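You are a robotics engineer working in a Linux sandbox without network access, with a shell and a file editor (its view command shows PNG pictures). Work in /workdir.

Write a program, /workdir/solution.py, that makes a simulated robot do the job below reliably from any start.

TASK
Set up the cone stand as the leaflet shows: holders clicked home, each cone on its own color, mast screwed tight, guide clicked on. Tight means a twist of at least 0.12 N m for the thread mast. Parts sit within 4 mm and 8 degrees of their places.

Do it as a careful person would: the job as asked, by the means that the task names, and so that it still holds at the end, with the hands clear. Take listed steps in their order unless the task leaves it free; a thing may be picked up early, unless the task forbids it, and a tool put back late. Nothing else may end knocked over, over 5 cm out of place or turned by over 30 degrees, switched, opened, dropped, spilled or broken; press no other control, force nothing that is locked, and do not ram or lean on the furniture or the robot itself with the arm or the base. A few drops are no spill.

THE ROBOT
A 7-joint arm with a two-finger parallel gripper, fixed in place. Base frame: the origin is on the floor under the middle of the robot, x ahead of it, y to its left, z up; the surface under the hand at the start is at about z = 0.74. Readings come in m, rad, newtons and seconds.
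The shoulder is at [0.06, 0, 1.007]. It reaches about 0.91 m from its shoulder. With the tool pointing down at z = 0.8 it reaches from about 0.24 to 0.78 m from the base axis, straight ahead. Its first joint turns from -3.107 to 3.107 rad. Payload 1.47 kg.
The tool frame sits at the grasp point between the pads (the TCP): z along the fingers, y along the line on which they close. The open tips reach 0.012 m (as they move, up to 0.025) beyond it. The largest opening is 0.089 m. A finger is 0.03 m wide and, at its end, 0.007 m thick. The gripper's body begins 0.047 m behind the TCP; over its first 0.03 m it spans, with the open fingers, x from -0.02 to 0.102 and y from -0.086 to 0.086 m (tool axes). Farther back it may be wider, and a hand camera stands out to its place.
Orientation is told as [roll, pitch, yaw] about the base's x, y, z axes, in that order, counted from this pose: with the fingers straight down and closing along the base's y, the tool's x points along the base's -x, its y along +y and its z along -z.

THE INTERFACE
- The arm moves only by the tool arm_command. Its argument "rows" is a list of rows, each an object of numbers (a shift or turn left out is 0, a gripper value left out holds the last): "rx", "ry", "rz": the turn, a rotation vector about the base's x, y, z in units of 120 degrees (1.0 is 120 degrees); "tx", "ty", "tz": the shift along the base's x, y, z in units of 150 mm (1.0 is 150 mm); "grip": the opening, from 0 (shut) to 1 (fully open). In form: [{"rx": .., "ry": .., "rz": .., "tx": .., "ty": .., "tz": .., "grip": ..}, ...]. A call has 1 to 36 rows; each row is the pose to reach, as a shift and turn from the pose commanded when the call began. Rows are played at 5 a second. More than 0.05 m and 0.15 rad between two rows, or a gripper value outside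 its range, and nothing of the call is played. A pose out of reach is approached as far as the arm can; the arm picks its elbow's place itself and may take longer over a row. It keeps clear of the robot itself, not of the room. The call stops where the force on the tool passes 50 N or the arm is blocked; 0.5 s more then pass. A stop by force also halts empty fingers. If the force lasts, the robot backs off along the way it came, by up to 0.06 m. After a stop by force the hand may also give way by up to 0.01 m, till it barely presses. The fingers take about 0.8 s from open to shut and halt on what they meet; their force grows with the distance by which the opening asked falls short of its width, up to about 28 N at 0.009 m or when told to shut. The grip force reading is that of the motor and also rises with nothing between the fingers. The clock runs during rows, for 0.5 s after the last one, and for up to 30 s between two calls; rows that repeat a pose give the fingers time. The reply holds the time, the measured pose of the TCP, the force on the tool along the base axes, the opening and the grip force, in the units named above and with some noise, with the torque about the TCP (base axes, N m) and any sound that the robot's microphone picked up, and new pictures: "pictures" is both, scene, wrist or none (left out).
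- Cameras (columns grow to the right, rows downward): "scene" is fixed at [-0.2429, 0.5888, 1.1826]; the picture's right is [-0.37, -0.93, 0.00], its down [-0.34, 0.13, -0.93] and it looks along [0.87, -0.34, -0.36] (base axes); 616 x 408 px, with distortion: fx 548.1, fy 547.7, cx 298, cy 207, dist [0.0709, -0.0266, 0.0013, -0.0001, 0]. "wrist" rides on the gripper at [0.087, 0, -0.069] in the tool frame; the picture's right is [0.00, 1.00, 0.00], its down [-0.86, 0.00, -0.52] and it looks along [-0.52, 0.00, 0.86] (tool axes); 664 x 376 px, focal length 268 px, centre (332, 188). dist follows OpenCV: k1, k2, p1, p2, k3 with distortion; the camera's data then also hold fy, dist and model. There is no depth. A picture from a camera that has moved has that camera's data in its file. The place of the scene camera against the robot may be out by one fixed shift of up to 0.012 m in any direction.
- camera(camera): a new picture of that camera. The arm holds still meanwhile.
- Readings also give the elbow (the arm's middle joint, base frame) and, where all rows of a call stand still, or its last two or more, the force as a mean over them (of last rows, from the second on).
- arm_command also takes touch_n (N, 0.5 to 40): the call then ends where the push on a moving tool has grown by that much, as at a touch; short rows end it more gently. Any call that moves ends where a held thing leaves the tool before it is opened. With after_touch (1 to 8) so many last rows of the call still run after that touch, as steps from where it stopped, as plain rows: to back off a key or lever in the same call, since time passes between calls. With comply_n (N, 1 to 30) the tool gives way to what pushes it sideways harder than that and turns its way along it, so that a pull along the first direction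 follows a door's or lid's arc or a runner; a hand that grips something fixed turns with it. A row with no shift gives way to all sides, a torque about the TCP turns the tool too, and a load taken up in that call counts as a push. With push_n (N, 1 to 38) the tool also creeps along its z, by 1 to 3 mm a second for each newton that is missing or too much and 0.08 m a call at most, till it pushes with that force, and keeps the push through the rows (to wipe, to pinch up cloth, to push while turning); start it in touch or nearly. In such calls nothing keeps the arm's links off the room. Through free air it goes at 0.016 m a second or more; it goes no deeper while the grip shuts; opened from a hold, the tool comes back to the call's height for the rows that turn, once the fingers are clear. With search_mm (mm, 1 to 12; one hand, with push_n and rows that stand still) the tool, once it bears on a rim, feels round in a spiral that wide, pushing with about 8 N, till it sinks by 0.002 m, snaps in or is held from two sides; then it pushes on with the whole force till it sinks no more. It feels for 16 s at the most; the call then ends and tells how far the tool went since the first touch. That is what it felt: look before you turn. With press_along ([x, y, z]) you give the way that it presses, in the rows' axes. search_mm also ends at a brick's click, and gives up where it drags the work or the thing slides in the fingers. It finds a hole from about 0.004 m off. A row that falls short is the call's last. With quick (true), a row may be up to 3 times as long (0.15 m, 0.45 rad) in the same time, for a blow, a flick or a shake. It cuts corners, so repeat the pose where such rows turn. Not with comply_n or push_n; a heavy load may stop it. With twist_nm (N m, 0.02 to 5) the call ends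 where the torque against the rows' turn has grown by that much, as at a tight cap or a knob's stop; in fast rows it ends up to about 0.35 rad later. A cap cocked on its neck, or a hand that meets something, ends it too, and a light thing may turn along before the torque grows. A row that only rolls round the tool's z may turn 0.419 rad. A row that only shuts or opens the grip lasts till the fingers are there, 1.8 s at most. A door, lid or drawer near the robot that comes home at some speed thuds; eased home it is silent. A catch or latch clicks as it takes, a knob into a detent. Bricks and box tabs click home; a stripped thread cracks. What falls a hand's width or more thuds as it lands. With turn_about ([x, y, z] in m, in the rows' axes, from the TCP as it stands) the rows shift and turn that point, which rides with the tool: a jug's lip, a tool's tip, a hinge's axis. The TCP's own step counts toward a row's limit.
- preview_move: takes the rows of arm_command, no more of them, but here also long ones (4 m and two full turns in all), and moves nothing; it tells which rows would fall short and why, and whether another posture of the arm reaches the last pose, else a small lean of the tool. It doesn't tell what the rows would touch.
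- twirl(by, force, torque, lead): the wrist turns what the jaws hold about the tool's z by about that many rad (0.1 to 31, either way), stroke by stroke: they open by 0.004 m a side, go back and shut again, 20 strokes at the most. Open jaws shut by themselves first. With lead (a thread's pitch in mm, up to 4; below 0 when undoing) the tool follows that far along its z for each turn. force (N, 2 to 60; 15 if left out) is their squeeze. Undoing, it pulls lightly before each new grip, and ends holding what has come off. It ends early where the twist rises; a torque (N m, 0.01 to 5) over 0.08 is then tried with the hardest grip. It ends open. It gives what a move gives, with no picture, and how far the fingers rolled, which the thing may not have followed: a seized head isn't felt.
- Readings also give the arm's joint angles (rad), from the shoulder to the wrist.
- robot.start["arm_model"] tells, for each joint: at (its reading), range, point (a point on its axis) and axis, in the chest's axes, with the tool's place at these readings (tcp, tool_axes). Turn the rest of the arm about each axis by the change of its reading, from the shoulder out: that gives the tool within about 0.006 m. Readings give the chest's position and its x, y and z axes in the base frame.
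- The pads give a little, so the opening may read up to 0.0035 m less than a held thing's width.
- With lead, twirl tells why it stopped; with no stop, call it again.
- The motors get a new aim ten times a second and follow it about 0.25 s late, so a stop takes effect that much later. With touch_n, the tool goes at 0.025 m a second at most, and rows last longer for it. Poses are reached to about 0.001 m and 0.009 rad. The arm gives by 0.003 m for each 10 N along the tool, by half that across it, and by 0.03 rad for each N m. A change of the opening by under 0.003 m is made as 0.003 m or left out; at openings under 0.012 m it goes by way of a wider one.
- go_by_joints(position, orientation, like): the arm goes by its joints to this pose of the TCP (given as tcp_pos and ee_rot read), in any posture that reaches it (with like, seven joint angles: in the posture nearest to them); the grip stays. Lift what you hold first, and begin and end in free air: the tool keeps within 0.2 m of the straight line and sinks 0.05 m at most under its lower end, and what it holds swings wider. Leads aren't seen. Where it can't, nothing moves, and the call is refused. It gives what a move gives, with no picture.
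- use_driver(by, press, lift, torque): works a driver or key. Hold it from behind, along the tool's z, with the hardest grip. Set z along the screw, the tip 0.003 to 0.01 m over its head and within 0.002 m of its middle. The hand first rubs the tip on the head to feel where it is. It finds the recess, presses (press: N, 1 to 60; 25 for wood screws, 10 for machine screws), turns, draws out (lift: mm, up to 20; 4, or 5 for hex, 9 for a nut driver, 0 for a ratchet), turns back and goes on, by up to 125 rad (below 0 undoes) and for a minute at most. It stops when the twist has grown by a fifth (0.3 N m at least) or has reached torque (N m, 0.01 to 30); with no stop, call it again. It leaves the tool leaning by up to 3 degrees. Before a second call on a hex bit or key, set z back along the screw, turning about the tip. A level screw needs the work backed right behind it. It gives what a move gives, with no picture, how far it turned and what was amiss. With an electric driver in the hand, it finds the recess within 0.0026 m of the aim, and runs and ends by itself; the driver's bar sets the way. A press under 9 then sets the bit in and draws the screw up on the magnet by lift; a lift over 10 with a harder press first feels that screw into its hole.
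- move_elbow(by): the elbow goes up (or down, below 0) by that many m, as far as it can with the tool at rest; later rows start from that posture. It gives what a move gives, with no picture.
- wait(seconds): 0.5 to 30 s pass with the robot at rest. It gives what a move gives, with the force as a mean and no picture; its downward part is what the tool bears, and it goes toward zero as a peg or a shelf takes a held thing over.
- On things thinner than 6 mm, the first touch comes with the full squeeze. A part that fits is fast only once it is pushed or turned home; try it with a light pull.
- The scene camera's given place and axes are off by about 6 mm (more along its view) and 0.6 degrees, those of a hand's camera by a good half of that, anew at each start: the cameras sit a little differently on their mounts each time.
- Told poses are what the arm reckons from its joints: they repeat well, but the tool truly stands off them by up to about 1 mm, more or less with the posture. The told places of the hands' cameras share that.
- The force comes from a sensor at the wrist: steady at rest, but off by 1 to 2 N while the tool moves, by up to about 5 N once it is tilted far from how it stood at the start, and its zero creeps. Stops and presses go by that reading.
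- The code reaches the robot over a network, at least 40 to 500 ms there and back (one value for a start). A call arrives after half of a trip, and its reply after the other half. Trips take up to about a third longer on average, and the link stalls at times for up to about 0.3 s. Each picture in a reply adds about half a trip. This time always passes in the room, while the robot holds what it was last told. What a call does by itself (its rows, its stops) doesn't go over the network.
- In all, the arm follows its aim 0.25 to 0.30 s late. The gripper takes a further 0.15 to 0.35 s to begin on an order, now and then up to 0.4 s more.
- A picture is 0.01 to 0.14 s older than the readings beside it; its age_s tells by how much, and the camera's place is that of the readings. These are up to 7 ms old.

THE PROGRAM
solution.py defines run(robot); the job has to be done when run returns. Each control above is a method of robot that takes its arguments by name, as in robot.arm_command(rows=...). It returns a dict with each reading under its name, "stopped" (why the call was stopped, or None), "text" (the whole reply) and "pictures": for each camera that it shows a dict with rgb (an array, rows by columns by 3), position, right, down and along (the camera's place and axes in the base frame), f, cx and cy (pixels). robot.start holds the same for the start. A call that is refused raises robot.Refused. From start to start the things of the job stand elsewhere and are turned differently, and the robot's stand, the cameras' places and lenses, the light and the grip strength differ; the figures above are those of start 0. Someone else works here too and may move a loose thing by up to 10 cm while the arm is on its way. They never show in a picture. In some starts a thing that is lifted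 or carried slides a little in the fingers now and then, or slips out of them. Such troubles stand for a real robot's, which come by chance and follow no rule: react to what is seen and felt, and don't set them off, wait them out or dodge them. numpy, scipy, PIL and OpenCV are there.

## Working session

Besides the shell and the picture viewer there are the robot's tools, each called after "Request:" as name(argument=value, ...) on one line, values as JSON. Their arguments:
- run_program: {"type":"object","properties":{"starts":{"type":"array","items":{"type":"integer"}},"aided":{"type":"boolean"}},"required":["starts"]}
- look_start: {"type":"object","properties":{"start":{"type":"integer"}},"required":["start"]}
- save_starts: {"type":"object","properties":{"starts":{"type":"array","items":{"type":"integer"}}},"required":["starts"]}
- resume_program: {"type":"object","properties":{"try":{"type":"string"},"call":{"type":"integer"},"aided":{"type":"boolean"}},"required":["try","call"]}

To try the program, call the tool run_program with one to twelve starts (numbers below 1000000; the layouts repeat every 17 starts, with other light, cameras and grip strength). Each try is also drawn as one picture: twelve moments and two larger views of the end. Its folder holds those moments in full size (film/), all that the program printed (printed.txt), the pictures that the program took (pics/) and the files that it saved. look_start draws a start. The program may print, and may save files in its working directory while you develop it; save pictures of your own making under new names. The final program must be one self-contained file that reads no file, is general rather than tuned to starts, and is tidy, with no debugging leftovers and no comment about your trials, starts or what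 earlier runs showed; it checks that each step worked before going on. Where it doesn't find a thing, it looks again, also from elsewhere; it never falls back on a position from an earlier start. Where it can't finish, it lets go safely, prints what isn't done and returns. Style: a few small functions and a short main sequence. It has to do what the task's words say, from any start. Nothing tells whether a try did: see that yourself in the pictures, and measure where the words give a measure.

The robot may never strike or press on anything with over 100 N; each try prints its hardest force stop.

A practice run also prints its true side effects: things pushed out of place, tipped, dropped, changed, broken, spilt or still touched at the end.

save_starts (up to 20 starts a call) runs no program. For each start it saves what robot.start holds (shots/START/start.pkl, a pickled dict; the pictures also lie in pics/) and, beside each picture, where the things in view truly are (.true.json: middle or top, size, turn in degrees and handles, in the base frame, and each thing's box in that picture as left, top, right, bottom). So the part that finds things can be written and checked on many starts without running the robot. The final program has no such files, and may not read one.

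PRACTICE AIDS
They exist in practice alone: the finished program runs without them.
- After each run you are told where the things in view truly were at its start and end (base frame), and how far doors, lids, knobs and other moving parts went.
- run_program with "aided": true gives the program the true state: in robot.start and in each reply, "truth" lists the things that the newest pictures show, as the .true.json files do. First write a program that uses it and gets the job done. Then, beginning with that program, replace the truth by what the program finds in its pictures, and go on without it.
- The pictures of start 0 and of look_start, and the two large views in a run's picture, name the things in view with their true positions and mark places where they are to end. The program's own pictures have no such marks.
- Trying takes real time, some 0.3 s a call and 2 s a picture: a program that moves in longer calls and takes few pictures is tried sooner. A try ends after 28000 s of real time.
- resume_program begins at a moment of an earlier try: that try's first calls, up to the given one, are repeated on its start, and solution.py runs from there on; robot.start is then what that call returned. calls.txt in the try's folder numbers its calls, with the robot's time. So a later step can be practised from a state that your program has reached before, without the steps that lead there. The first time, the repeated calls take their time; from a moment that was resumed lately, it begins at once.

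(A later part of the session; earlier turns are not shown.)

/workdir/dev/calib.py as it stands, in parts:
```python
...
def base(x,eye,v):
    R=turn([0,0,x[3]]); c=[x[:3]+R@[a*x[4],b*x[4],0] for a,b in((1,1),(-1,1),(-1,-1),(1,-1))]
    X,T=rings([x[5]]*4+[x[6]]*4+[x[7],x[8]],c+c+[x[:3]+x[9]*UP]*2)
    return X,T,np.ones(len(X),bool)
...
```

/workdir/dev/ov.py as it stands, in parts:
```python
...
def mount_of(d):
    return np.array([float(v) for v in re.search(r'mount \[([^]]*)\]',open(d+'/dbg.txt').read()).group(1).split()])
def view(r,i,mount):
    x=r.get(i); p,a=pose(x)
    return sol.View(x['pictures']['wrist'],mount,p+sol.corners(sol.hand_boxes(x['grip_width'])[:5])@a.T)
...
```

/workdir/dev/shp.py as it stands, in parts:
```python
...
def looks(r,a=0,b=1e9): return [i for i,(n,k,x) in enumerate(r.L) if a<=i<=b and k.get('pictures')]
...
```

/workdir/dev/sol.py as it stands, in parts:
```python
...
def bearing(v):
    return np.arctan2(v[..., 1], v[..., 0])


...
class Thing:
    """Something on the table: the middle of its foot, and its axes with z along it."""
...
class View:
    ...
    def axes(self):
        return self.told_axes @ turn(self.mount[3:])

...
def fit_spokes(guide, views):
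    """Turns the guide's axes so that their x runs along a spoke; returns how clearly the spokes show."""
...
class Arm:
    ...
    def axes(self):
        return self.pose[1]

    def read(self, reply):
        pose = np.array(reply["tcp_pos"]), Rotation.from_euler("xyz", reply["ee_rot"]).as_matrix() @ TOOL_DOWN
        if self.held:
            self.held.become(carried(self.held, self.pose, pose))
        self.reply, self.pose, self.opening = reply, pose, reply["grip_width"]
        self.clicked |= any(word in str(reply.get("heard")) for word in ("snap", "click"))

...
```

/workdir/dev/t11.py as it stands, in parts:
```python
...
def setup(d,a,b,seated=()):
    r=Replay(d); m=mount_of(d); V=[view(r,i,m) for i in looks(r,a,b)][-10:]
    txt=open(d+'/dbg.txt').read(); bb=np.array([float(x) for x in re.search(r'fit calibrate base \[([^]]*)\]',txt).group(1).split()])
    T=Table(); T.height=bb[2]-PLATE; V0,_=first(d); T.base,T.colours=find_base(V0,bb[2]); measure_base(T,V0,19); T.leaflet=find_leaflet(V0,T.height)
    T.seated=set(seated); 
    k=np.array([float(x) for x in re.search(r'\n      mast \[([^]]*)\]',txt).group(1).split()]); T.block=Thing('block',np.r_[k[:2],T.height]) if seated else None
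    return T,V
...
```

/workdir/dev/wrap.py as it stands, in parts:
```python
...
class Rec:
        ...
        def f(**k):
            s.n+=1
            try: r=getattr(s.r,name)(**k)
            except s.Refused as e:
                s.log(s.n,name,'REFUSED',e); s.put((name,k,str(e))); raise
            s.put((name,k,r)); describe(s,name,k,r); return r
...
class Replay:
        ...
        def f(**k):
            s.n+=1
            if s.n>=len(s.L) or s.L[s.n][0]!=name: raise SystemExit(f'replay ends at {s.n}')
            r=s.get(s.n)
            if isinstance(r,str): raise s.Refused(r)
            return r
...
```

Request:
resume_program(try="031_start122", call=431)

```text
start 122: the program ran to its end; ended at 1289 s after 104 calls; force stops 0; side effects: none; picture: runs/041_start122/film.png
truly, at the start (base frame, m): cone stand base middle [0.477, 0.14, 0.765], turned -46.0 degrees; yellow serger cone middle [0.675, -0.035, 0.787], turned -55.0 degrees; green serger cone middle [0.591, -0.072, 0.787], turned 111.0 degrees; red serger cone middle [0.337, 0.439, 0.787], turned -70.0 degrees; blue serger cone middle [0.384, 0.352, 0.787], turned 109.0 degrees; thread mast middle [0.848, 0.061, 0.835], turned -106.0 degrees; thread guide middle [0.737, 0.116, 0.754], turned -142.0 degrees; cone holder middle [0.553, 0.283, 0.755], turned 34.0 degrees; cone holder middle [0.279, 0.269, 0.755], turned -140.0 degrees; cone holder middle [0.675, 0.222, 0.755], turned 88.0 degrees; cone holder middle [0.766, -0.006, 0.755], turned -125.0 degrees; thumb nut middle [0.771, -0.205, 0.747], turned -135.0 degrees; satin ribbon roll middle [0.841, -0.134, 0.752], turned -135.0 degrees; white reel flange middle [0.849, -0.254, 0.751], turned -135.0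 degrees
truly, at the end (base frame, m): cone stand base middle [0.475, 0.14, 0.765], turned -46.0 degrees; yellow serger cone middle [0.401, 0.14, 0.804], turned -26.0 degrees; green serger cone middle [0.475, 0.213, 0.804], turned 156.0 degrees; red serger cone middle [0.548, 0.139, 0.804], turned -114.0 degrees; blue serger cone middle [0.474, 0.066, 0.804], turned 80.0 degrees; thread mast middle [0.475, 0.14, 0.847], turned 90.0 degrees; thread guide middle [0.475, 0.14, 0.936], turned 74.0 degrees
[104] The cone stand is set up.
```

```bash
cd /workdir/dev; echo "{'maxtrouble':14}" > config; cp wrapper_solution.py ../solution.py; for f in p1.py p2.py p3.py consts.txt; do cp $f $f.bak6; done; awk 'length>120{print FILENAME": "FNR": "length}' p1.py p2.py p3.py consts.txt | tr '\n' ';'; python3 -m pyflakes sol.py 2>&1 | head -5; wc -l sol.py
```

```text
p1.py: 287: 123;p1.py: 319: 127;p1.py: 417: 121;p1.py: 447: 121;p2.py: 163: 128;p2.py: 169: 123;p2.py: 213: 122;p2.py: 273: 123;p2.py: 274: 125;p2.py: 348: 123;p3.py: 92: 121;p3.py: 98: 121;p3.py: 208: 130;p3.py: 210: 125;p3.py: 220: 126;p3.py: 310: 122;consts.txt: 13: 128;consts.txt: 29: 121;consts.txt: 43: 122;
python3.13: No module named pyflakes
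1385 sol.py
```

Request:
run_program(starts=[300,301,302,303,304,305,306,307,308,309,310,311])

```text
start 300: the program ran to its end; ended at 1013 s after 377 calls; force stops 0; side effects: none; picture: runs/042_start300/film.png
truly, at the start (base frame, m): cone stand base middle [0.344, 0.343, 0.765], turned -49.0 degrees; yellow serger cone middle [0.425, 0.191, 0.787], turned -133.0 degrees; green serger cone middle [0.748, 0.3, 0.787], turned 114.0 degrees; red serger cone middle [0.172, 0.552, 0.787], turned 99.0 degrees; blue serger cone middle [0.521, 0.407, 0.787], turned 142.0 degrees; thread mast middle [0.578, 0.161, 0.835], turned -112.0 degrees; thread guide middle [0.589, 0.338, 0.754], turned -136.0 degrees; cone holder middle [0.208, 0.265, 0.755], turned -150.0 degrees; cone holder middle [0.329, 0.616, 0.755], turned -35.0 degrees; cone holder middle [0.252, 0.501, 0.755], turned 135.0 degrees; cone holder middle [0.358, 0.152, 0.755], turned 3.0 degrees
truly, at the end (base frame, m): cone stand base middle [0.344, 0.343, 0.765], turned -49.0 degrees; yellow serger cone middle [0.271, 0.348, 0.804], turned -106.0 degrees; green serger cone middle [0.349, 0.416, 0.804], turned 140.0 degrees; red serger cone middle [0.418, 0.338, 0.804], turned 65.0 degrees; blue serger cone middle [0.34, 0.269, 0.804], turned 139.0 degrees; thread mast middle [0.344, 0.343, 0.847], turned -70.0 degrees; thread guide middle [0.344, 0.343, 0.936], turned -108.0 degrees
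[377] The cone stand is set up.

start 301: the program ran to its end; ended at 1109 s after 387 calls; force stops 1, the hardest at 64 N; side effects: none; picture: runs/042_start301/film.png
truly, at the start (base frame, m): cone stand base middle [0.505, 0.239, 0.765], turned -45.0 degrees; yellow serger cone middle [0.637, 0.131, 0.787], turned 110.0 degrees; green serger cone middle [0.749, 0.034, 0.787], turned -146.0 degrees; red serger cone middle [0.508, 0.499, 0.787], turned 145.0 degrees; blue serger cone middle [0.395, 0.533, 0.787], turned 101.0 degrees; thread mast middle [0.851, 0.128, 0.835], turned -110.0 degrees; thread guide middle [0.763, 0.234, 0.754], turned -131.0 degrees; cone holder middle [0.377, 0.158, 0.755], turned -161.0 degrees; cone holder middle [0.347, 0.437, 0.755], turned 78.0 degrees; cone holder middle [0.443, 0.376, 0.755], turned -159.0 degrees; cone holder middle [0.669, 0.302, 0.755], turned 18.0 degrees
truly, at the end (base frame, m): cone stand base middle [0.505, 0.239, 0.765], turned -45.0 degrees; yellow serger cone middle [0.432, 0.239, 0.804], turned 126.0 degrees; green serger cone middle [0.505, 0.313, 0.804], turned -116.0 degrees; red serger cone middle [0.578, 0.238, 0.804], turned 130.0 degrees; blue serger cone middle [0.506, 0.165, 0.804], turned 55.0 degrees; thread mast middle [0.505, 0.239, 0.847], turned -90.0 degrees; thread guide middle [0.505, 0.239, 0.936], turned -107.0 degrees
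[387] The cone stand is set up.

start 302: the program ran to its end; ended at 1066 s after 379 calls; force stops 0; side effects: none; picture: runs/042_start302/film.png
truly, at the start (base frame, m): cone stand base middle [0.51, 0.366, 0.765], turned -54.0 degrees; yellow serger cone middle [0.701, 0.411, 0.787], turned -172.0 degrees; green serger cone middle [0.582, 0.075, 0.787], turned -132.0 degrees; red serger cone middle [0.383, 0.609, 0.787], turned 147.0 degrees; blue serger cone middle [0.327, 0.466, 0.787], turned 73.0 degrees; thread mast middle [0.809, 0.26, 0.835], turned -157.0 degrees; thread guide middle [0.605, 0.209, 0.754], turned 140.0 degrees; cone holder middle [0.466, 0.189, 0.755], turned -22.0 degrees; cone holder middle [0.284, 0.349, 0.755], turned -29.0 degrees; cone holder middle [0.239, 0.522, 0.755], turned -22.0 degrees; cone holder middle [0.743, 0.175, 0.755], turned -22.0 degrees; thumb nut middle [0.735, -0.028, 0.747], turned -135.0 degrees; satin ribbon roll middle [0.806, 0.043, 0.752], turned -135.0 degrees
truly, at the end (base frame, m): cone stand base middle [0.509, 0.366, 0.765], turned -54.0 degrees; yellow serger cone middle [0.435, 0.377, 0.804], turned -166.0 degrees; green serger cone middle [0.52, 0.439, 0.804], turned -111.0 degrees; red serger cone middle [0.581, 0.355, 0.804], turned 123.0 degrees; blue serger cone middle [0.497, 0.294, 0.804], turned 50.0 degrees; thread mast middle [0.509, 0.366, 0.847], turned -134.0 degrees; thread guide middle [0.509, 0.366, 0.936], turned -178.0 degrees
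[379] The cone stand is set up.

start 303: the program ran to its end; ended at 891 s after 368 calls; force stops 0; side effects: none; picture: runs/042_start303/film.png
truly, at the start (base frame, m): cone stand base middle [0.428, 0.262, 0.765], turned -46.0 degrees; yellow serger cone middle [0.746, 0.127, 0.787], turned 101.0 degrees; green serger cone middle [0.652, 0.032, 0.787], turned 149.0 degrees; red serger cone middle [0.184, 0.365, 0.787], turned -98.0 degrees; blue serger cone middle [0.36, 0.442, 0.787], turned -164.0 degrees; thread mast middle [0.602, 0.108, 0.835], turned -124.0 degrees; thread guide middle [0.683, 0.214, 0.754], turned -140.0 degrees; cone holder middle [0.339, 0.155, 0.755], turned -61.0 degrees; cone holder middle [0.262, 0.224, 0.755], turned -5.0 degrees; cone holder middle [0.598, 0.35, 0.755], turned -31.0 degrees; cone holder middle [0.466, 0.001, 0.755], turned -31.0 degrees; mast block middle [0.602, 0.108, 0.76], turned -34.0 degrees; thumb nut middle [0.7, -0.134, 0.747], turned -135.0 degrees; satin ribbon roll middle [0.771, -0.063, 0.752], turned -135.0 degrees; white reel flange middle [0.778, -0.184, 0.751], turned -135.0 degrees
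truly, at the end (base frame, m): cone stand base middle [0.426, 0.26, 0.765], turned -45.0 degrees; yellow serger cone middle [0.353, 0.261, 0.804], turned 130.0 degrees; green serger cone middle [0.427, 0.334, 0.804], turned -151.0 degrees; red serger cone middle [0.5, 0.259, 0.804], turned -144.0 degrees; blue serger cone middle [0.426, 0.187, 0.804], turned 165.0 degrees; thread mast middle [0.426, 0.26, 0.847], turned -109.0 degrees; thread guide middle [0.426, 0.26, 0.936], turned -107.0 degrees
[368] The cone stand is set up.

start 304: the program ran to its end; ended at 1061 s after 430 calls; force stops 0; side effects: none; picture: runs/042_start304/film.png
truly, at the start (base frame, m): cone stand base middle [0.415, 0.268, 0.765], turned -48.0 degrees; yellow serger cone middle [0.506, 0.134, 0.787], turned 31.0 degrees; green serger cone middle [0.594, -0.07, 0.787], turned -8.0 degrees; red serger cone middle [0.316, 0.426, 0.787], turned 159.0 degrees; blue serger cone middle [0.263, 0.52, 0.787], turned -98.0 degrees; thread mast middle [0.673, 0.128, 0.835], turned -133.0 degrees; thread guide middle [0.638, 0.229, 0.754], turned -136.0 degrees; cone holder middle [0.211, 0.405, 0.755], turned 145.0 degrees; cone holder middle [0.516, 0.379, 0.755], turned 119.0 degrees; cone holder middle [0.198, 0.31, 0.755], turned -113.0 degrees; cone holder middle [0.569, 0.045, 0.755], turned -68.0 degrees; leaflet middle [0.589, 0.548, 0.873], turned -38.0 degrees; mast block middle [0.673, 0.128, 0.76], turned -43.0 degrees
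truly, at the end (base frame, m): cone stand base middle [0.414, 0.268, 0.765], turned -48.0 degrees; yellow serger cone middle [0.341, 0.272, 0.804], turned 59.0 degrees; green serger cone middle [0.418, 0.342, 0.804], turned 34.0 degrees; red serger cone middle [0.488, 0.264, 0.804], turned 127.0 degrees; blue serger cone middle [0.41, 0.194, 0.804], turned -146.0 degrees; thread mast middle [0.414, 0.268, 0.847], turned -102.0 degrees; thread guide middle [0.414, 0.268, 0.936], turned -113.0 degrees
[199] Looking again: the holder is no longer in the hand.
[430] The cone stand is set up.

start 305: the program ran to its end; ended at 979 s after 392 calls; force stops 0; side effects: none; picture: runs/042_start305/film.png
truly, at the start (base frame, m): cone stand base middle [0.495, 0.196, 0.765], turned -47.0 degrees; yellow serger cone middle [0.732, -0.051, 0.787], turned 30.0 degrees; green serger cone middle [0.611, -0.034, 0.787], turned -143.0 degrees; red serger cone middle [0.226, 0.393, 0.787], turned -158.0 degrees; blue serger cone middle [0.588, 0.334, 0.787], turned 54.0 degrees; thread mast middle [0.781, 0.07, 0.835], turned -130.0 degrees; thread guide middle [0.693, 0.13, 0.754], turned -144.0 degrees; cone holder middle [0.243, 0.28, 0.755], turned 155.0 degrees; cone holder middle [0.442, 0.471, 0.755], turned -80.0 degrees; cone holder middle [0.4, 0.301, 0.755], turned -139.0 degrees; cone holder middle [0.513, 0.007, 0.755], turned -5.0 degrees; thumb nut middle [0.735, -0.17, 0.747], turned -135.0 degrees; mast block middle [0.781, 0.069, 0.76], turned -40.0 degrees; satin ribbon roll middle [0.806, -0.099, 0.752], turned -135.0 degrees
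truly, at the end (base frame, m): cone stand base middle [0.493, 0.196, 0.765], turned -47.0 degrees; yellow serger cone middle [0.42, 0.199, 0.804], turned 59.0 degrees; green serger cone middle [0.497, 0.27, 0.804], turned -116.0 degrees; red serger cone middle [0.568, 0.193, 0.804], turned 170.0 degrees; blue serger cone middle [0.49, 0.123, 0.804], turned 36.0 degrees; thread mast middle [0.493, 0.196, 0.847], turned -100.0 degrees; thread guide middle [0.493, 0.196, 0.936], turned -107.0 degrees
[392] The cone stand is set up.

start 306: the program ran to its end; ended at 915 s after 367 calls; force stops 0; side effects: none; picture: runs/042_start306/film.png
truly, at the start (base frame, m): cone stand base middle [0.548, 0.424, 0.765], turned 133.0 degrees; yellow serger cone middle [0.717, 0.081, 0.787], turned 8.0 degrees; green serger cone middle [0.529, 0.145, 0.787], turned 119.0 degrees; red serger cone middle [0.32, 0.515, 0.787], turned 33.0 degrees; blue serger cone middle [0.519, 0.617, 0.787], turned 47.0 degrees; thread mast middle [0.66, 0.158, 0.835], turned -114.0 degrees; thread guide middle [0.681, 0.299, 0.754], turned -131.0 degrees; cone holder middle [0.356, 0.299, 0.755], turned 129.0 degrees; cone holder middle [0.384, 0.348, 0.755], turned -132.0 degrees; cone holder middle [0.388, 0.219, 0.755], turned 137.0 degrees; cone holder middle [0.577, 0.239, 0.755], turned -55.0 degrees
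truly, at the end (base frame, m): cone stand base middle [0.548, 0.424, 0.765], turned 133.0 degrees; yellow serger cone middle [0.623, 0.421, 0.804], turned -24.0 degrees; green serger cone middle [0.546, 0.351, 0.804], turned 129.0 degrees; red serger cone middle [0.475, 0.427, 0.804], turned 16.0 degrees; blue serger cone middle [0.551, 0.498, 0.804], turned 29.0 degrees; thread mast middle [0.548, 0.424, 0.847], turned -83.0 degrees; thread guide middle [0.548, 0.424, 0.936], turned -103.0 degrees
[367] The cone stand is set up.

start 307: the program ran to its end; ended at 1025 s after 424 calls; force stops 0; side effects: none; picture: runs/042_start307/film.png
truly, at the start (base frame, m): cone stand base middle [0.53, 0.233, 0.765], turned -45.0 degrees; yellow serger cone middle [0.368, 0.183, 0.787], turned -171.0 degrees; green serger cone middle [0.626, 0.041, 0.787], turned 143.0 degrees; red serger cone middle [0.419, 0.379, 0.787], turned -50.0 degrees; blue serger cone middle [0.349, 0.322, 0.787], turned -151.0 degrees; thread mast middle [0.77, 0.054, 0.835], turned -160.0 degrees; thread guide middle [0.751, 0.209, 0.754], turned -142.0 degrees; cone holder middle [0.653, 0.335, 0.755], turned 39.0 degrees; cone holder middle [0.57, 0.478, 0.755], turned 107.0 degrees; cone holder middle [0.41, 0.529, 0.755], turned -168.0 degrees; cone holder middle [0.44, 0.112, 0.755], turned -63.0 degrees; leaflet middle [0.772, 0.492, 0.873], turned -49.0 degrees
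truly, at the end (base frame, m): cone stand base middle [0.529, 0.233, 0.765], turned -45.0 degrees; yellow serger cone middle [0.455, 0.233, 0.804], turned -172.0 degrees; green serger cone middle [0.528, 0.307, 0.804], turned 173.0 degrees; red serger cone middle [0.603, 0.233, 0.804], turned -65.0 degrees; blue serger cone middle [0.529, 0.16, 0.804], turned 177.0 degrees; thread mast middle [0.529, 0.233, 0.847], turned -127.0 degrees; thread guide middle [0.529, 0.233, 0.936], turned -105.0 degrees
[153] Looking again: the holder is no longer in the hand.
[424] The cone stand is set up.

start 308: the program ran to its end; ended at 1148 s after 508 calls; force stops 0; side effects: none; picture: runs/042_start308/film.png
truly, at the start (base frame, m): cone stand base middle [0.424, 0.269, 0.765], turned -45.0 degrees; yellow serger cone middle [0.505, 0.086, 0.787], turned 84.0 degrees; green serger cone middle [0.626, -0.04, 0.787], turned -82.0 degrees; red serger cone middle [0.158, 0.418, 0.787], turned -164.0 degrees; blue serger cone middle [0.383, 0.471, 0.787], turned -128.0 degrees; thread mast middle [0.588, 0.185, 0.835], turned -102.0 degrees; thread guide middle [0.644, 0.302, 0.754], turned 138.0 degrees; cone holder middle [0.224, 0.337, 0.755], turned -115.0 degrees; cone holder middle [0.397, 0.095, 0.755], turned 102.0 degrees; cone holder middle [0.242, 0.214, 0.755], turned -111.0 degrees; cone holder middle [0.767, 0.079, 0.755], turned 104.0 degrees
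truly, at the end (base frame, m): cone stand base middle [0.424, 0.268, 0.765], turned -45.0 degrees; yellow serger cone middle [0.35, 0.269, 0.804], turned 114.0 degrees; green serger cone middle [0.424, 0.342, 0.804], turned -37.0 degrees; red serger cone middle [0.497, 0.269, 0.804], turned 151.0 degrees; blue serger cone middle [0.424, 0.195, 0.804], turned -161.0 degrees; thread mast middle [0.424, 0.268, 0.847], turned -79.0 degrees; thread guide middle [0.424, 0.268, 0.936], turned 138.0 degrees
[140] Looking again: the holder is no longer in the hand.
[347] Looking again: the mast is no longer in the hand.
[390] Looking again: the fingers did not close on the mast.
[508] The cone stand is set up.

start 309: the program ran to its end; ended at 955 s after 378 calls; force stops 0; side effects: none; picture: runs/042_start309/film.png
truly, at the start (base frame, m): cone stand base middle [0.477, 0.14, 0.765], turned -46.0 degrees; yellow serger cone middle [0.675, -0.035, 0.787], turned -55.0 degrees; green serger cone middle [0.591, -0.072, 0.787], turned 111.0 degrees; red serger cone middle [0.337, 0.439, 0.787], turned -70.0 degrees; blue serger cone middle [0.384, 0.352, 0.787], turned 109.0 degrees; thread mast middle [0.848, 0.061, 0.835], turned -106.0 degrees; thread guide middle [0.737, 0.116, 0.754], turned -142.0 degrees; cone holder middle [0.553, 0.283, 0.755], turned 34.0 degrees; cone holder middle [0.279, 0.269, 0.755], turned -140.0 degrees; cone holder middle [0.675, 0.222, 0.755], turned 88.0 degrees; cone holder middle [0.766, -0.006, 0.755], turned -125.0 degrees
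truly, at the end (base frame, m): cone stand base middle [0.476, 0.14, 0.765], turned -46.0 degrees; yellow serger cone middle [0.403, 0.14, 0.804], turned -25.0 degrees; green serger cone middle [0.477, 0.214, 0.804], turned 155.0 degrees; red serger cone middle [0.55, 0.139, 0.804], turned -116.0 degrees; blue serger cone middle [0.475, 0.067, 0.804], turned 79.0 degrees; thread mast middle [0.476, 0.14, 0.847], turned -88.0 degrees; thread guide middle [0.476, 0.14, 0.936], turned -166.0 degrees
[378] The cone stand is set up.

start 310: the program ran to its end; ended at 1020 s after 384 calls; force stops 1, the hardest at 50 N; side effects: none; picture: runs/042_start310/film.png
truly, at the start (base frame, m): cone stand base middle [0.422, 0.264, 0.765], turned -60.0 degrees; yellow serger cone middle [0.606, 0.184, 0.787], turned -116.0 degrees; green serger cone middle [0.581, 0.039, 0.787], turned -152.0 degrees; red serger cone middle [0.581, 0.406, 0.787], turned 153.0 degrees; blue serger cone middle [0.305, 0.486, 0.787], turned 161.0 degrees; thread mast middle [0.723, 0.119, 0.835], turned -138.0 degrees; thread guide middle [0.68, 0.294, 0.754], turned 94.0 degrees; cone holder middle [0.53, 0.122, 0.755], turned -61.0 degrees; cone holder middle [0.478, 0.44, 0.755], turned 124.0 degrees; cone holder middle [0.47, 0.532, 0.755], turned 165.0 degrees; cone holder middle [0.621, -0.063, 0.755], turned 3.0 degrees
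truly, at the end (base frame, m): cone stand base middle [0.422, 0.263, 0.765], turned -59.0 degrees; yellow serger cone middle [0.35, 0.282, 0.804], turned -86.0 degrees; green serger cone middle [0.44, 0.334, 0.804], turned -108.0 degrees; red serger cone middle [0.493, 0.245, 0.804], turned 139.0 degrees; blue serger cone middle [0.403, 0.192, 0.804], turned 132.0 degrees; thread mast middle [0.422, 0.263, 0.847], turned -119.0 degrees; thread guide middle [0.422, 0.263, 0.936], turned 122.0 degrees
[384] The cone stand is set up.

start 311: the program ran to its end; ended at 1082 s after 415 calls; force stops 0; side effects: none; picture: runs/042_start311/film.png
truly, at the start (base frame, m): cone stand base middle [0.495, 0.198, 0.765], turned -45.0 degrees; yellow serger cone middle [0.533, 0.386, 0.787], turned 140.0 degrees; green serger cone middle [0.555, -0.002, 0.787], turned 142.0 degrees; red serger cone middle [0.28, 0.353, 0.787], turned 24.0 degrees; blue serger cone middle [0.455, 0.357, 0.787], turned 41.0 degrees; thread mast middle [0.755, 0.051, 0.835], turned -164.0 degrees; thread guide middle [0.694, 0.267, 0.754], turned -138.0 degrees; cone holder middle [0.404, 0.098, 0.755], turned -33.0 degrees; cone holder middle [0.342, 0.274, 0.755], turned 73.0 degrees; cone holder middle [0.457, 0.046, 0.755], turned 83.0 degrees; cone holder middle [0.649, 0.082, 0.755], turned -126.0 degrees; leaflet middle [0.781, 0.429, 0.873], turned -42.0 degrees; mast block middle [0.755, 0.051, 0.76], turned -74.0 degrees
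truly, at the end (base frame, m): cone stand base middle [0.494, 0.198, 0.765], turned -45.0 degrees; yellow serger cone middle [0.421, 0.198, 0.804], turned 125.0 degrees; green serger cone middle [0.494, 0.272, 0.804], turned 173.0 degrees; red serger cone middle [0.568, 0.198, 0.804], turned -20.0 degrees; blue serger cone middle [0.494, 0.125, 0.804], turned 11.0 degrees; thread mast middle [0.494, 0.198, 0.847], turned -129.0 degrees; thread guide middle [0.494, 0.198, 0.936], turned -158.0 degrees
[327] Looking again: the guide is no longer in the hand.
[415] The cone stand is set up.
```

```bash
cd /workdir/dev; for s in 301 310; do grep -n -B6 -A3 -m1 "stops so far: 1" ../runs/042_start$s/dbg.txt | sed -E 's/ mean force: \[[^]]*\]//' | cut -c1-330; echo; done; cat > t17.py <<'E'
from t11 import *
from ov import pose
truth={300:1,301:-2,302:-4,303:-2,304:-5,305:0,306:4,307:0,308:3,309:0,310:1,311:7}
for s,e in truth.items():
    d='/workdir/runs/042_start%d'%s; r=Replay(d); m=mount_of(d); L=open(d+'/dbg.txt').read().split('\n'); T,_=setup(d,0,50); out=''
    n=0
    for l in L:
        if l[:1].isdigit(): n=int(l.split()[0])
        g=re.match(r'    fit (measure_held|sits) guide \[([^]]*)\].* q (\S+)',l)
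        if g and float(g.group(3))>.5:
            i=looks(r,0,n)[-1]; v=view(r,i,m); t=Thing('guide',np.array([float(x) for x in g.group(2).split()])); q=fit_spokes(t,[v])
            out+=' %s %.1f(%.2f)'%(g.group(1)[:4],(np.degrees(bearing(t.axes[:,0])-bearing(T.base.axes[:,0]))+30)%60-30,q)
    print(s,'true',e,out,flush=True)
E
python3 t17.py
```

```text
75-79 move<line_up<insert<bring<assemble 4  t 212.1 [0.5061, 0.1643, 0.825] F [-0.4, 0.0, -0.3] w 0.0314 27.7 q357 [ 0.3 -0.1  0.2]
76-80 look<line_up<insert<bring<assemble 1 {'pictures': 'wrist'} t 213.3 [0.5061, 0.1643, 0.8251] F [-0.4, 0.0, -0.2] w 0.0314 28.1 q357 [ 0.3 -0.1  0.2]
77-    fit measure_held holder [0.5061 0.1633 0.7964] d [ 0.  -0.4 -0.1] turn 0.2 tilt 0.5 q 0.97
78-    fit measure_base base [0.5058 0.2372 0.7571] d [-0.  -0.2  0. ] turn 0.0 tilt 0.0 q 0.95
79-81 feel<insert<bring<assemble 32 {'touch_n': 10} t 218.3 [0.506, 0.1647, 0.8065] F [-1.2, -0.3, 2.6] w 0.0307 27.9 q357 [ 0.3 -0.1  0.2] stopped in row 19: TOUCH
80-82 feel<press<bring<assemble 35 {'touch_n': 28} t 222.8 [0.5065, 0.165, 0.7974] F [-2.2, -0.6, 4.0] w 0.0304 27.8 q357 [ 0.3 -0.2  0.2] stopped in row 18: TOUCH
81:83 feel<press<bring<assemble 35 {'touch_n': 36} t 228.2 [0.5067, 0.1651, 0.7816] F [0.9, 0.2, 0.4] w 0.0304 28.1 q357 [ 0.3 -0.2  0.2] heard: snap stops so far: 1, the hardest at 64 N stopped in row 22: the force on the tool passed its limit at 64 N (the readings are from after the stop); the commanded pose is now the measure
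82-84 grip<let_go<bring<assemble 2  t 230.5 [0.5067, 0.1651, 0.7815] F [-0.3, 0.0, -0.1] w 0.0448 0.2 q357 [ 0.3 -0.2  0.2] stops so far: 1, the hardest at 64 N
83-85 move<let_go<bring<assemble 7  t 232.9 [0.5081, 0.1656, 0.8514] F [-0.4, 0.0, -0.2] w 0.0448 0.0 q357 [ 0.3 -0.1  0.2] stops so far: 1, the hardest at 64 N
84-86 look<bring<assemble 1 {'pictures': 'wrist'} t 234.1 [0.508, 0.1656, 0.8512] F [-0.3, 0.0, -0.1] w 0.0448 0.1 q357 [ 0.3 -0.1  0.2] stops so far: 1, the hardest at 64 N

221-221 move<line_up<insert<bring<assemble 4  t 553.2 [0.3505, 0.2826, 0.8247] F [0.4, -0.3, 0.3] w 0.0305 27.5 q357 [ 1.7  0.4 -0.3]
222-222 look<line_up<insert<bring<assemble 1 {'pictures': 'wrist'} t 554.2 [0.3506, 0.2826, 0.8248] F [0.6, -0.3, 0.3] w 0.0305 28.1 q357 [ 1.7  0.4 -0.3]
223-    fit measure_held holder [0.351  0.2821 0.7968] d [-0.1  0.2  0. ] turn 0.2 tilt 0.1 q 0.92
224-    fit measure_base base [0.4222 0.2635 0.7575] d [-0.1  0.2  0. ] turn 0.0 tilt 0.0 q 0.97
225-223 feel<insert<bring<assemble 32 {'touch_n': 10} t 558.8 [0.3507, 0.2821, 0.8041] F [1.0, 0.9, -4.1] w 0.0305 28.1 q357 [ 1.9  0.5 -0.4] stopped in row 18: TOUCH
226-224 feel<press<bring<assemble 35 {'touch_n': 28} t 562.4 [0.351, 0.2826, 0.7985] F [-2.4, -2.3, 3.8] w 0.0305 28.0 q357 [ 1.9  0.5 -0.4] stopped in row 14: TOUCH
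227:225 feel<press<bring<assemble 35 {'touch_n': 36} t 566.8 [0.3515, 0.2829, 0.7821] F [-1.5, -0.5, 2.3] w 0.0305 27.7 q357 [ 2.   0.6 -0.5] heard: snap stops so far: 1, the hardest at 50 N stopped in row 18: the force on the tool passed its limit at 50 N (the readings are from after the stop); the commanded pose is now the mea
228-226 grip<let_go<bring<assemble 2  t 568.4 [0.3515, 0.2829, 0.7821] F [-0.1, -0.3, 0.2] w 0.0449 0.1 q357 [ 2.   0.6 -0.5] stops so far: 1, the hardest at 50 N
229-227 move<let_go<bring<assemble 7  t 570.6 [0.3524, 0.2834, 0.8523] F [0.0, -0.7, 0.1] w 0.0449 0.0 q357 [ 1.5  0.4 -0.3] stops so far: 1, the hardest at 50 N
230-228 look<bring<assemble 1 {'pictures': 'wrist'} t 571.6 [0.3523, 0.2834, 0.8522] F [0.0, -0.4, 0.1] w 0.0449 0.0 q357 [ 1.5  0.4 -0.3] stops so far: 1, the hardest at 50 N

300 true 1  meas 0.5(0.27) meas -1.6(0.28) sits -1.5(0.45) sits 1.3(0.66)
301 true -2  meas 0.0(0.29) meas -0.5(0.31) sits -1.6(0.35) sits -4.3(0.51)
302 true -4  meas -1.4(0.18) meas 1.3(0.15) sits -0.7(0.41) sits 12.2(0.02)
303 true -2  meas 1.2(0.33) meas 2.5(0.32) meas 2.5(0.30) sits -0.2(0.34) sits -3.7(0.43)
304 true -5  meas 0.5(0.33) meas 0.6(0.31) meas -1.2(0.34) meas -3.0(0.25) meas -2.1(0.26) sits -7.3(0.40) sits -8.4(0.59)
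305 true 0  meas -0.8(0.42) meas 0.7(0.37) sits 1.5(0.54) sits -3.6(0.45)
306 true 4  meas 4.4(0.24) meas 5.5(0.33) sits 5.1(0.44) sits -12.9(0.00)
307 true 0  meas 1.6(0.36) meas 3.5(0.29) sits -1.7(0.32) sits -2.7(0.57)
308 true 3  meas 2.9(0.28) meas -1.8(0.23) sits -0.6(0.36) sits -1.7(0.44)
309 true 0  meas -2.3(0.38) meas 2.0(0.36) sits -1.2(0.46) sits 1.9(0.29)
310 true 1  meas -5.4(0.22) meas 4.7(0.21) meas 3.5(0.19) sits 1.4(0.49) sits 0.6(0.63)
311 true 7  meas 2.7(0.16) meas 9.0(0.22) sits 9.2(0.40) sits 5.3(0.32)
```

```bash
cd /workdir/dev; wc -l p1.py consts.txt p2.py p3.py sol.py; cat consts.txt; cat build.py; cat config
```

```text
   490 p1.py
    44 consts.txt
   449 p2.py
   402 p3.py
  1385 sol.py
  2770 total
SEATS = {"mast": .0005, "guide": .165}
SHAPE_TINTS = {"mast": "dark", "guide": "dark", "holder": "pale"}
PARTS = [("cone", colour) for colour in COLOURS] + list(SHAPE_TINTS.items())
LEAST_QUALITY = {"cone": .55, "mast": .52, "guide": .58, "holder": .58}
# How high over the table the lowest point of a leaning part may be.
CLIMB = {"holder": .02, "cone": .06, "mast": .06, "guide": .115}
SAFE_HEIGHT = 1.08
# Distance from the shoulder, angle from the base's direction and lean of the hand for each view.
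SURVEY = [(.42, 0, .3), (.36, -.5, .35), (.54, -.55, .4), (.7, -.35, .45), (.66, -.1, .95), (.68, 0, .45),
          (.66, .1, .95), (.7, .35, .45), (.54, .55, .4), (.36, .5, .35)]
SURVEY_SHIFTS = 0, .15, -.15, .3, -.3
PATIENCE, MOST_MOVES = 10, 8
ROUTES = sorted(itertools.product((0, .025, .05, .08, .11, .15, .2), (0, .06, -.05, .14)), key=lambda way: way[0] + abs(way[1]))
STEPS = [(kind, colour) for kind in ("holder", "cone") for colour in COLOURS] + [("mast", None), ("guide", None)]
ON_TABLE = .005, .005, .001, .01, .01, .3
ANYHOW = .006, .006, .006, .15, .15, .3
IN_HAND = .004, .0007, .004, .015, .08, .015
PRESS_FORCES, ARM_GIVE, MAST_TORQUE = (28, 36, 40), .001, .2
# Height of the pads' middle on the part, the least height of the fingertips over the ground,
# the hand's leans in degrees to choose from, and other places in mm along the part to hold it by.
Grip = collections.namedtuple("Grip", "height floor leans slides")
GRIPS = {"holder": Grip(.016, .003, (0, 12), (8, -8, 16, -14)),
         "cone": Grip(.058, .003, (0, 12, 24), (12, -12, 24, -24, -38, -50)),
         "mast": Grip(.133, .0015, (0, 12, 24, 32, 50, 66), (38, -32, -50, -70, -90, -105)),
         "guide": Grip(.021, .007, (0, 10, 18), (5,))}
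PLAY, TIGHT_PLAY, SHUT = .014, .006, .0015
# How the hand stands to a thing: its yaw, lean and roll, its offsets along the thing, to the
# camera's side and upwards, how much wider than the thing it opens, and where it takes a ring.
Grasp = collections.namedtuple("Grasp", "yaw lean roll slide shift rise play gap", defaults=(0., 0., 0., 0., PLAY, None))
ODD_LEANS, ODD_ROLLS = (-.4, -.2, 0, .2, .4), (0, .18, -.18, .35, -.35)
# Heights over its seat at which a part is lined up, meets what it goes onto and is surely on;
# how far it may lean meanwhile, and the force with which it is lowered.
Joint = collections.namedtuple("Joint", "hover entry caught lean force")
JOINTS = {"holder": Joint(.039, PIN, .029, .015, 10), "cone": Joint(.045, .04, .004, .035, 5),
          "mast": Joint(.031, .0126, .009, .035, 4), "guide": Joint(.02, .0136, .009, .03, 15)}
CLICKING, TIPPING = ("holder", "guide"), ("holder", "cone")
COVERS = {"holder": "cone", "mast": "guide"}
HOME = {"holder": .0018, "cone": .006, "mast": .003, "guide": .003}
AROUND = np.radians(np.arange(0, 360, 15))
TIPPING_LEAN, TIPPING_ROLL = np.radians((60, 35))
NUDGES = [.0045 * ring * np.array([np.cos(way), np.sin(way), 0])
          for ring in range(4) for way in np.linspace(0, 2 * np.pi, max(6 * ring, 1), endpoint=False)]
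SLIDES = sorted(itertools.product((0, .006, -.005, .012), (0, .15, -.15)), key=lambda way: abs(way[0]) + abs(way[1]) / 20)
PECKS = [0 * UP] + [nudge / 3 for nudge in NUDGES]
import os
d='/workdir/dev/'
s=open(d+'p1.py').read().replace('\n\nclass Trouble',open(d+'consts.txt').read()+'\n\nclass Trouble',1)+open(d+'p2.py').read()
if os.path.exists(d+'p3.py'): s+=open(d+'p3.py').read()
open(d+'sol.py','w').write(s)
{'maxtrouble':14}
```

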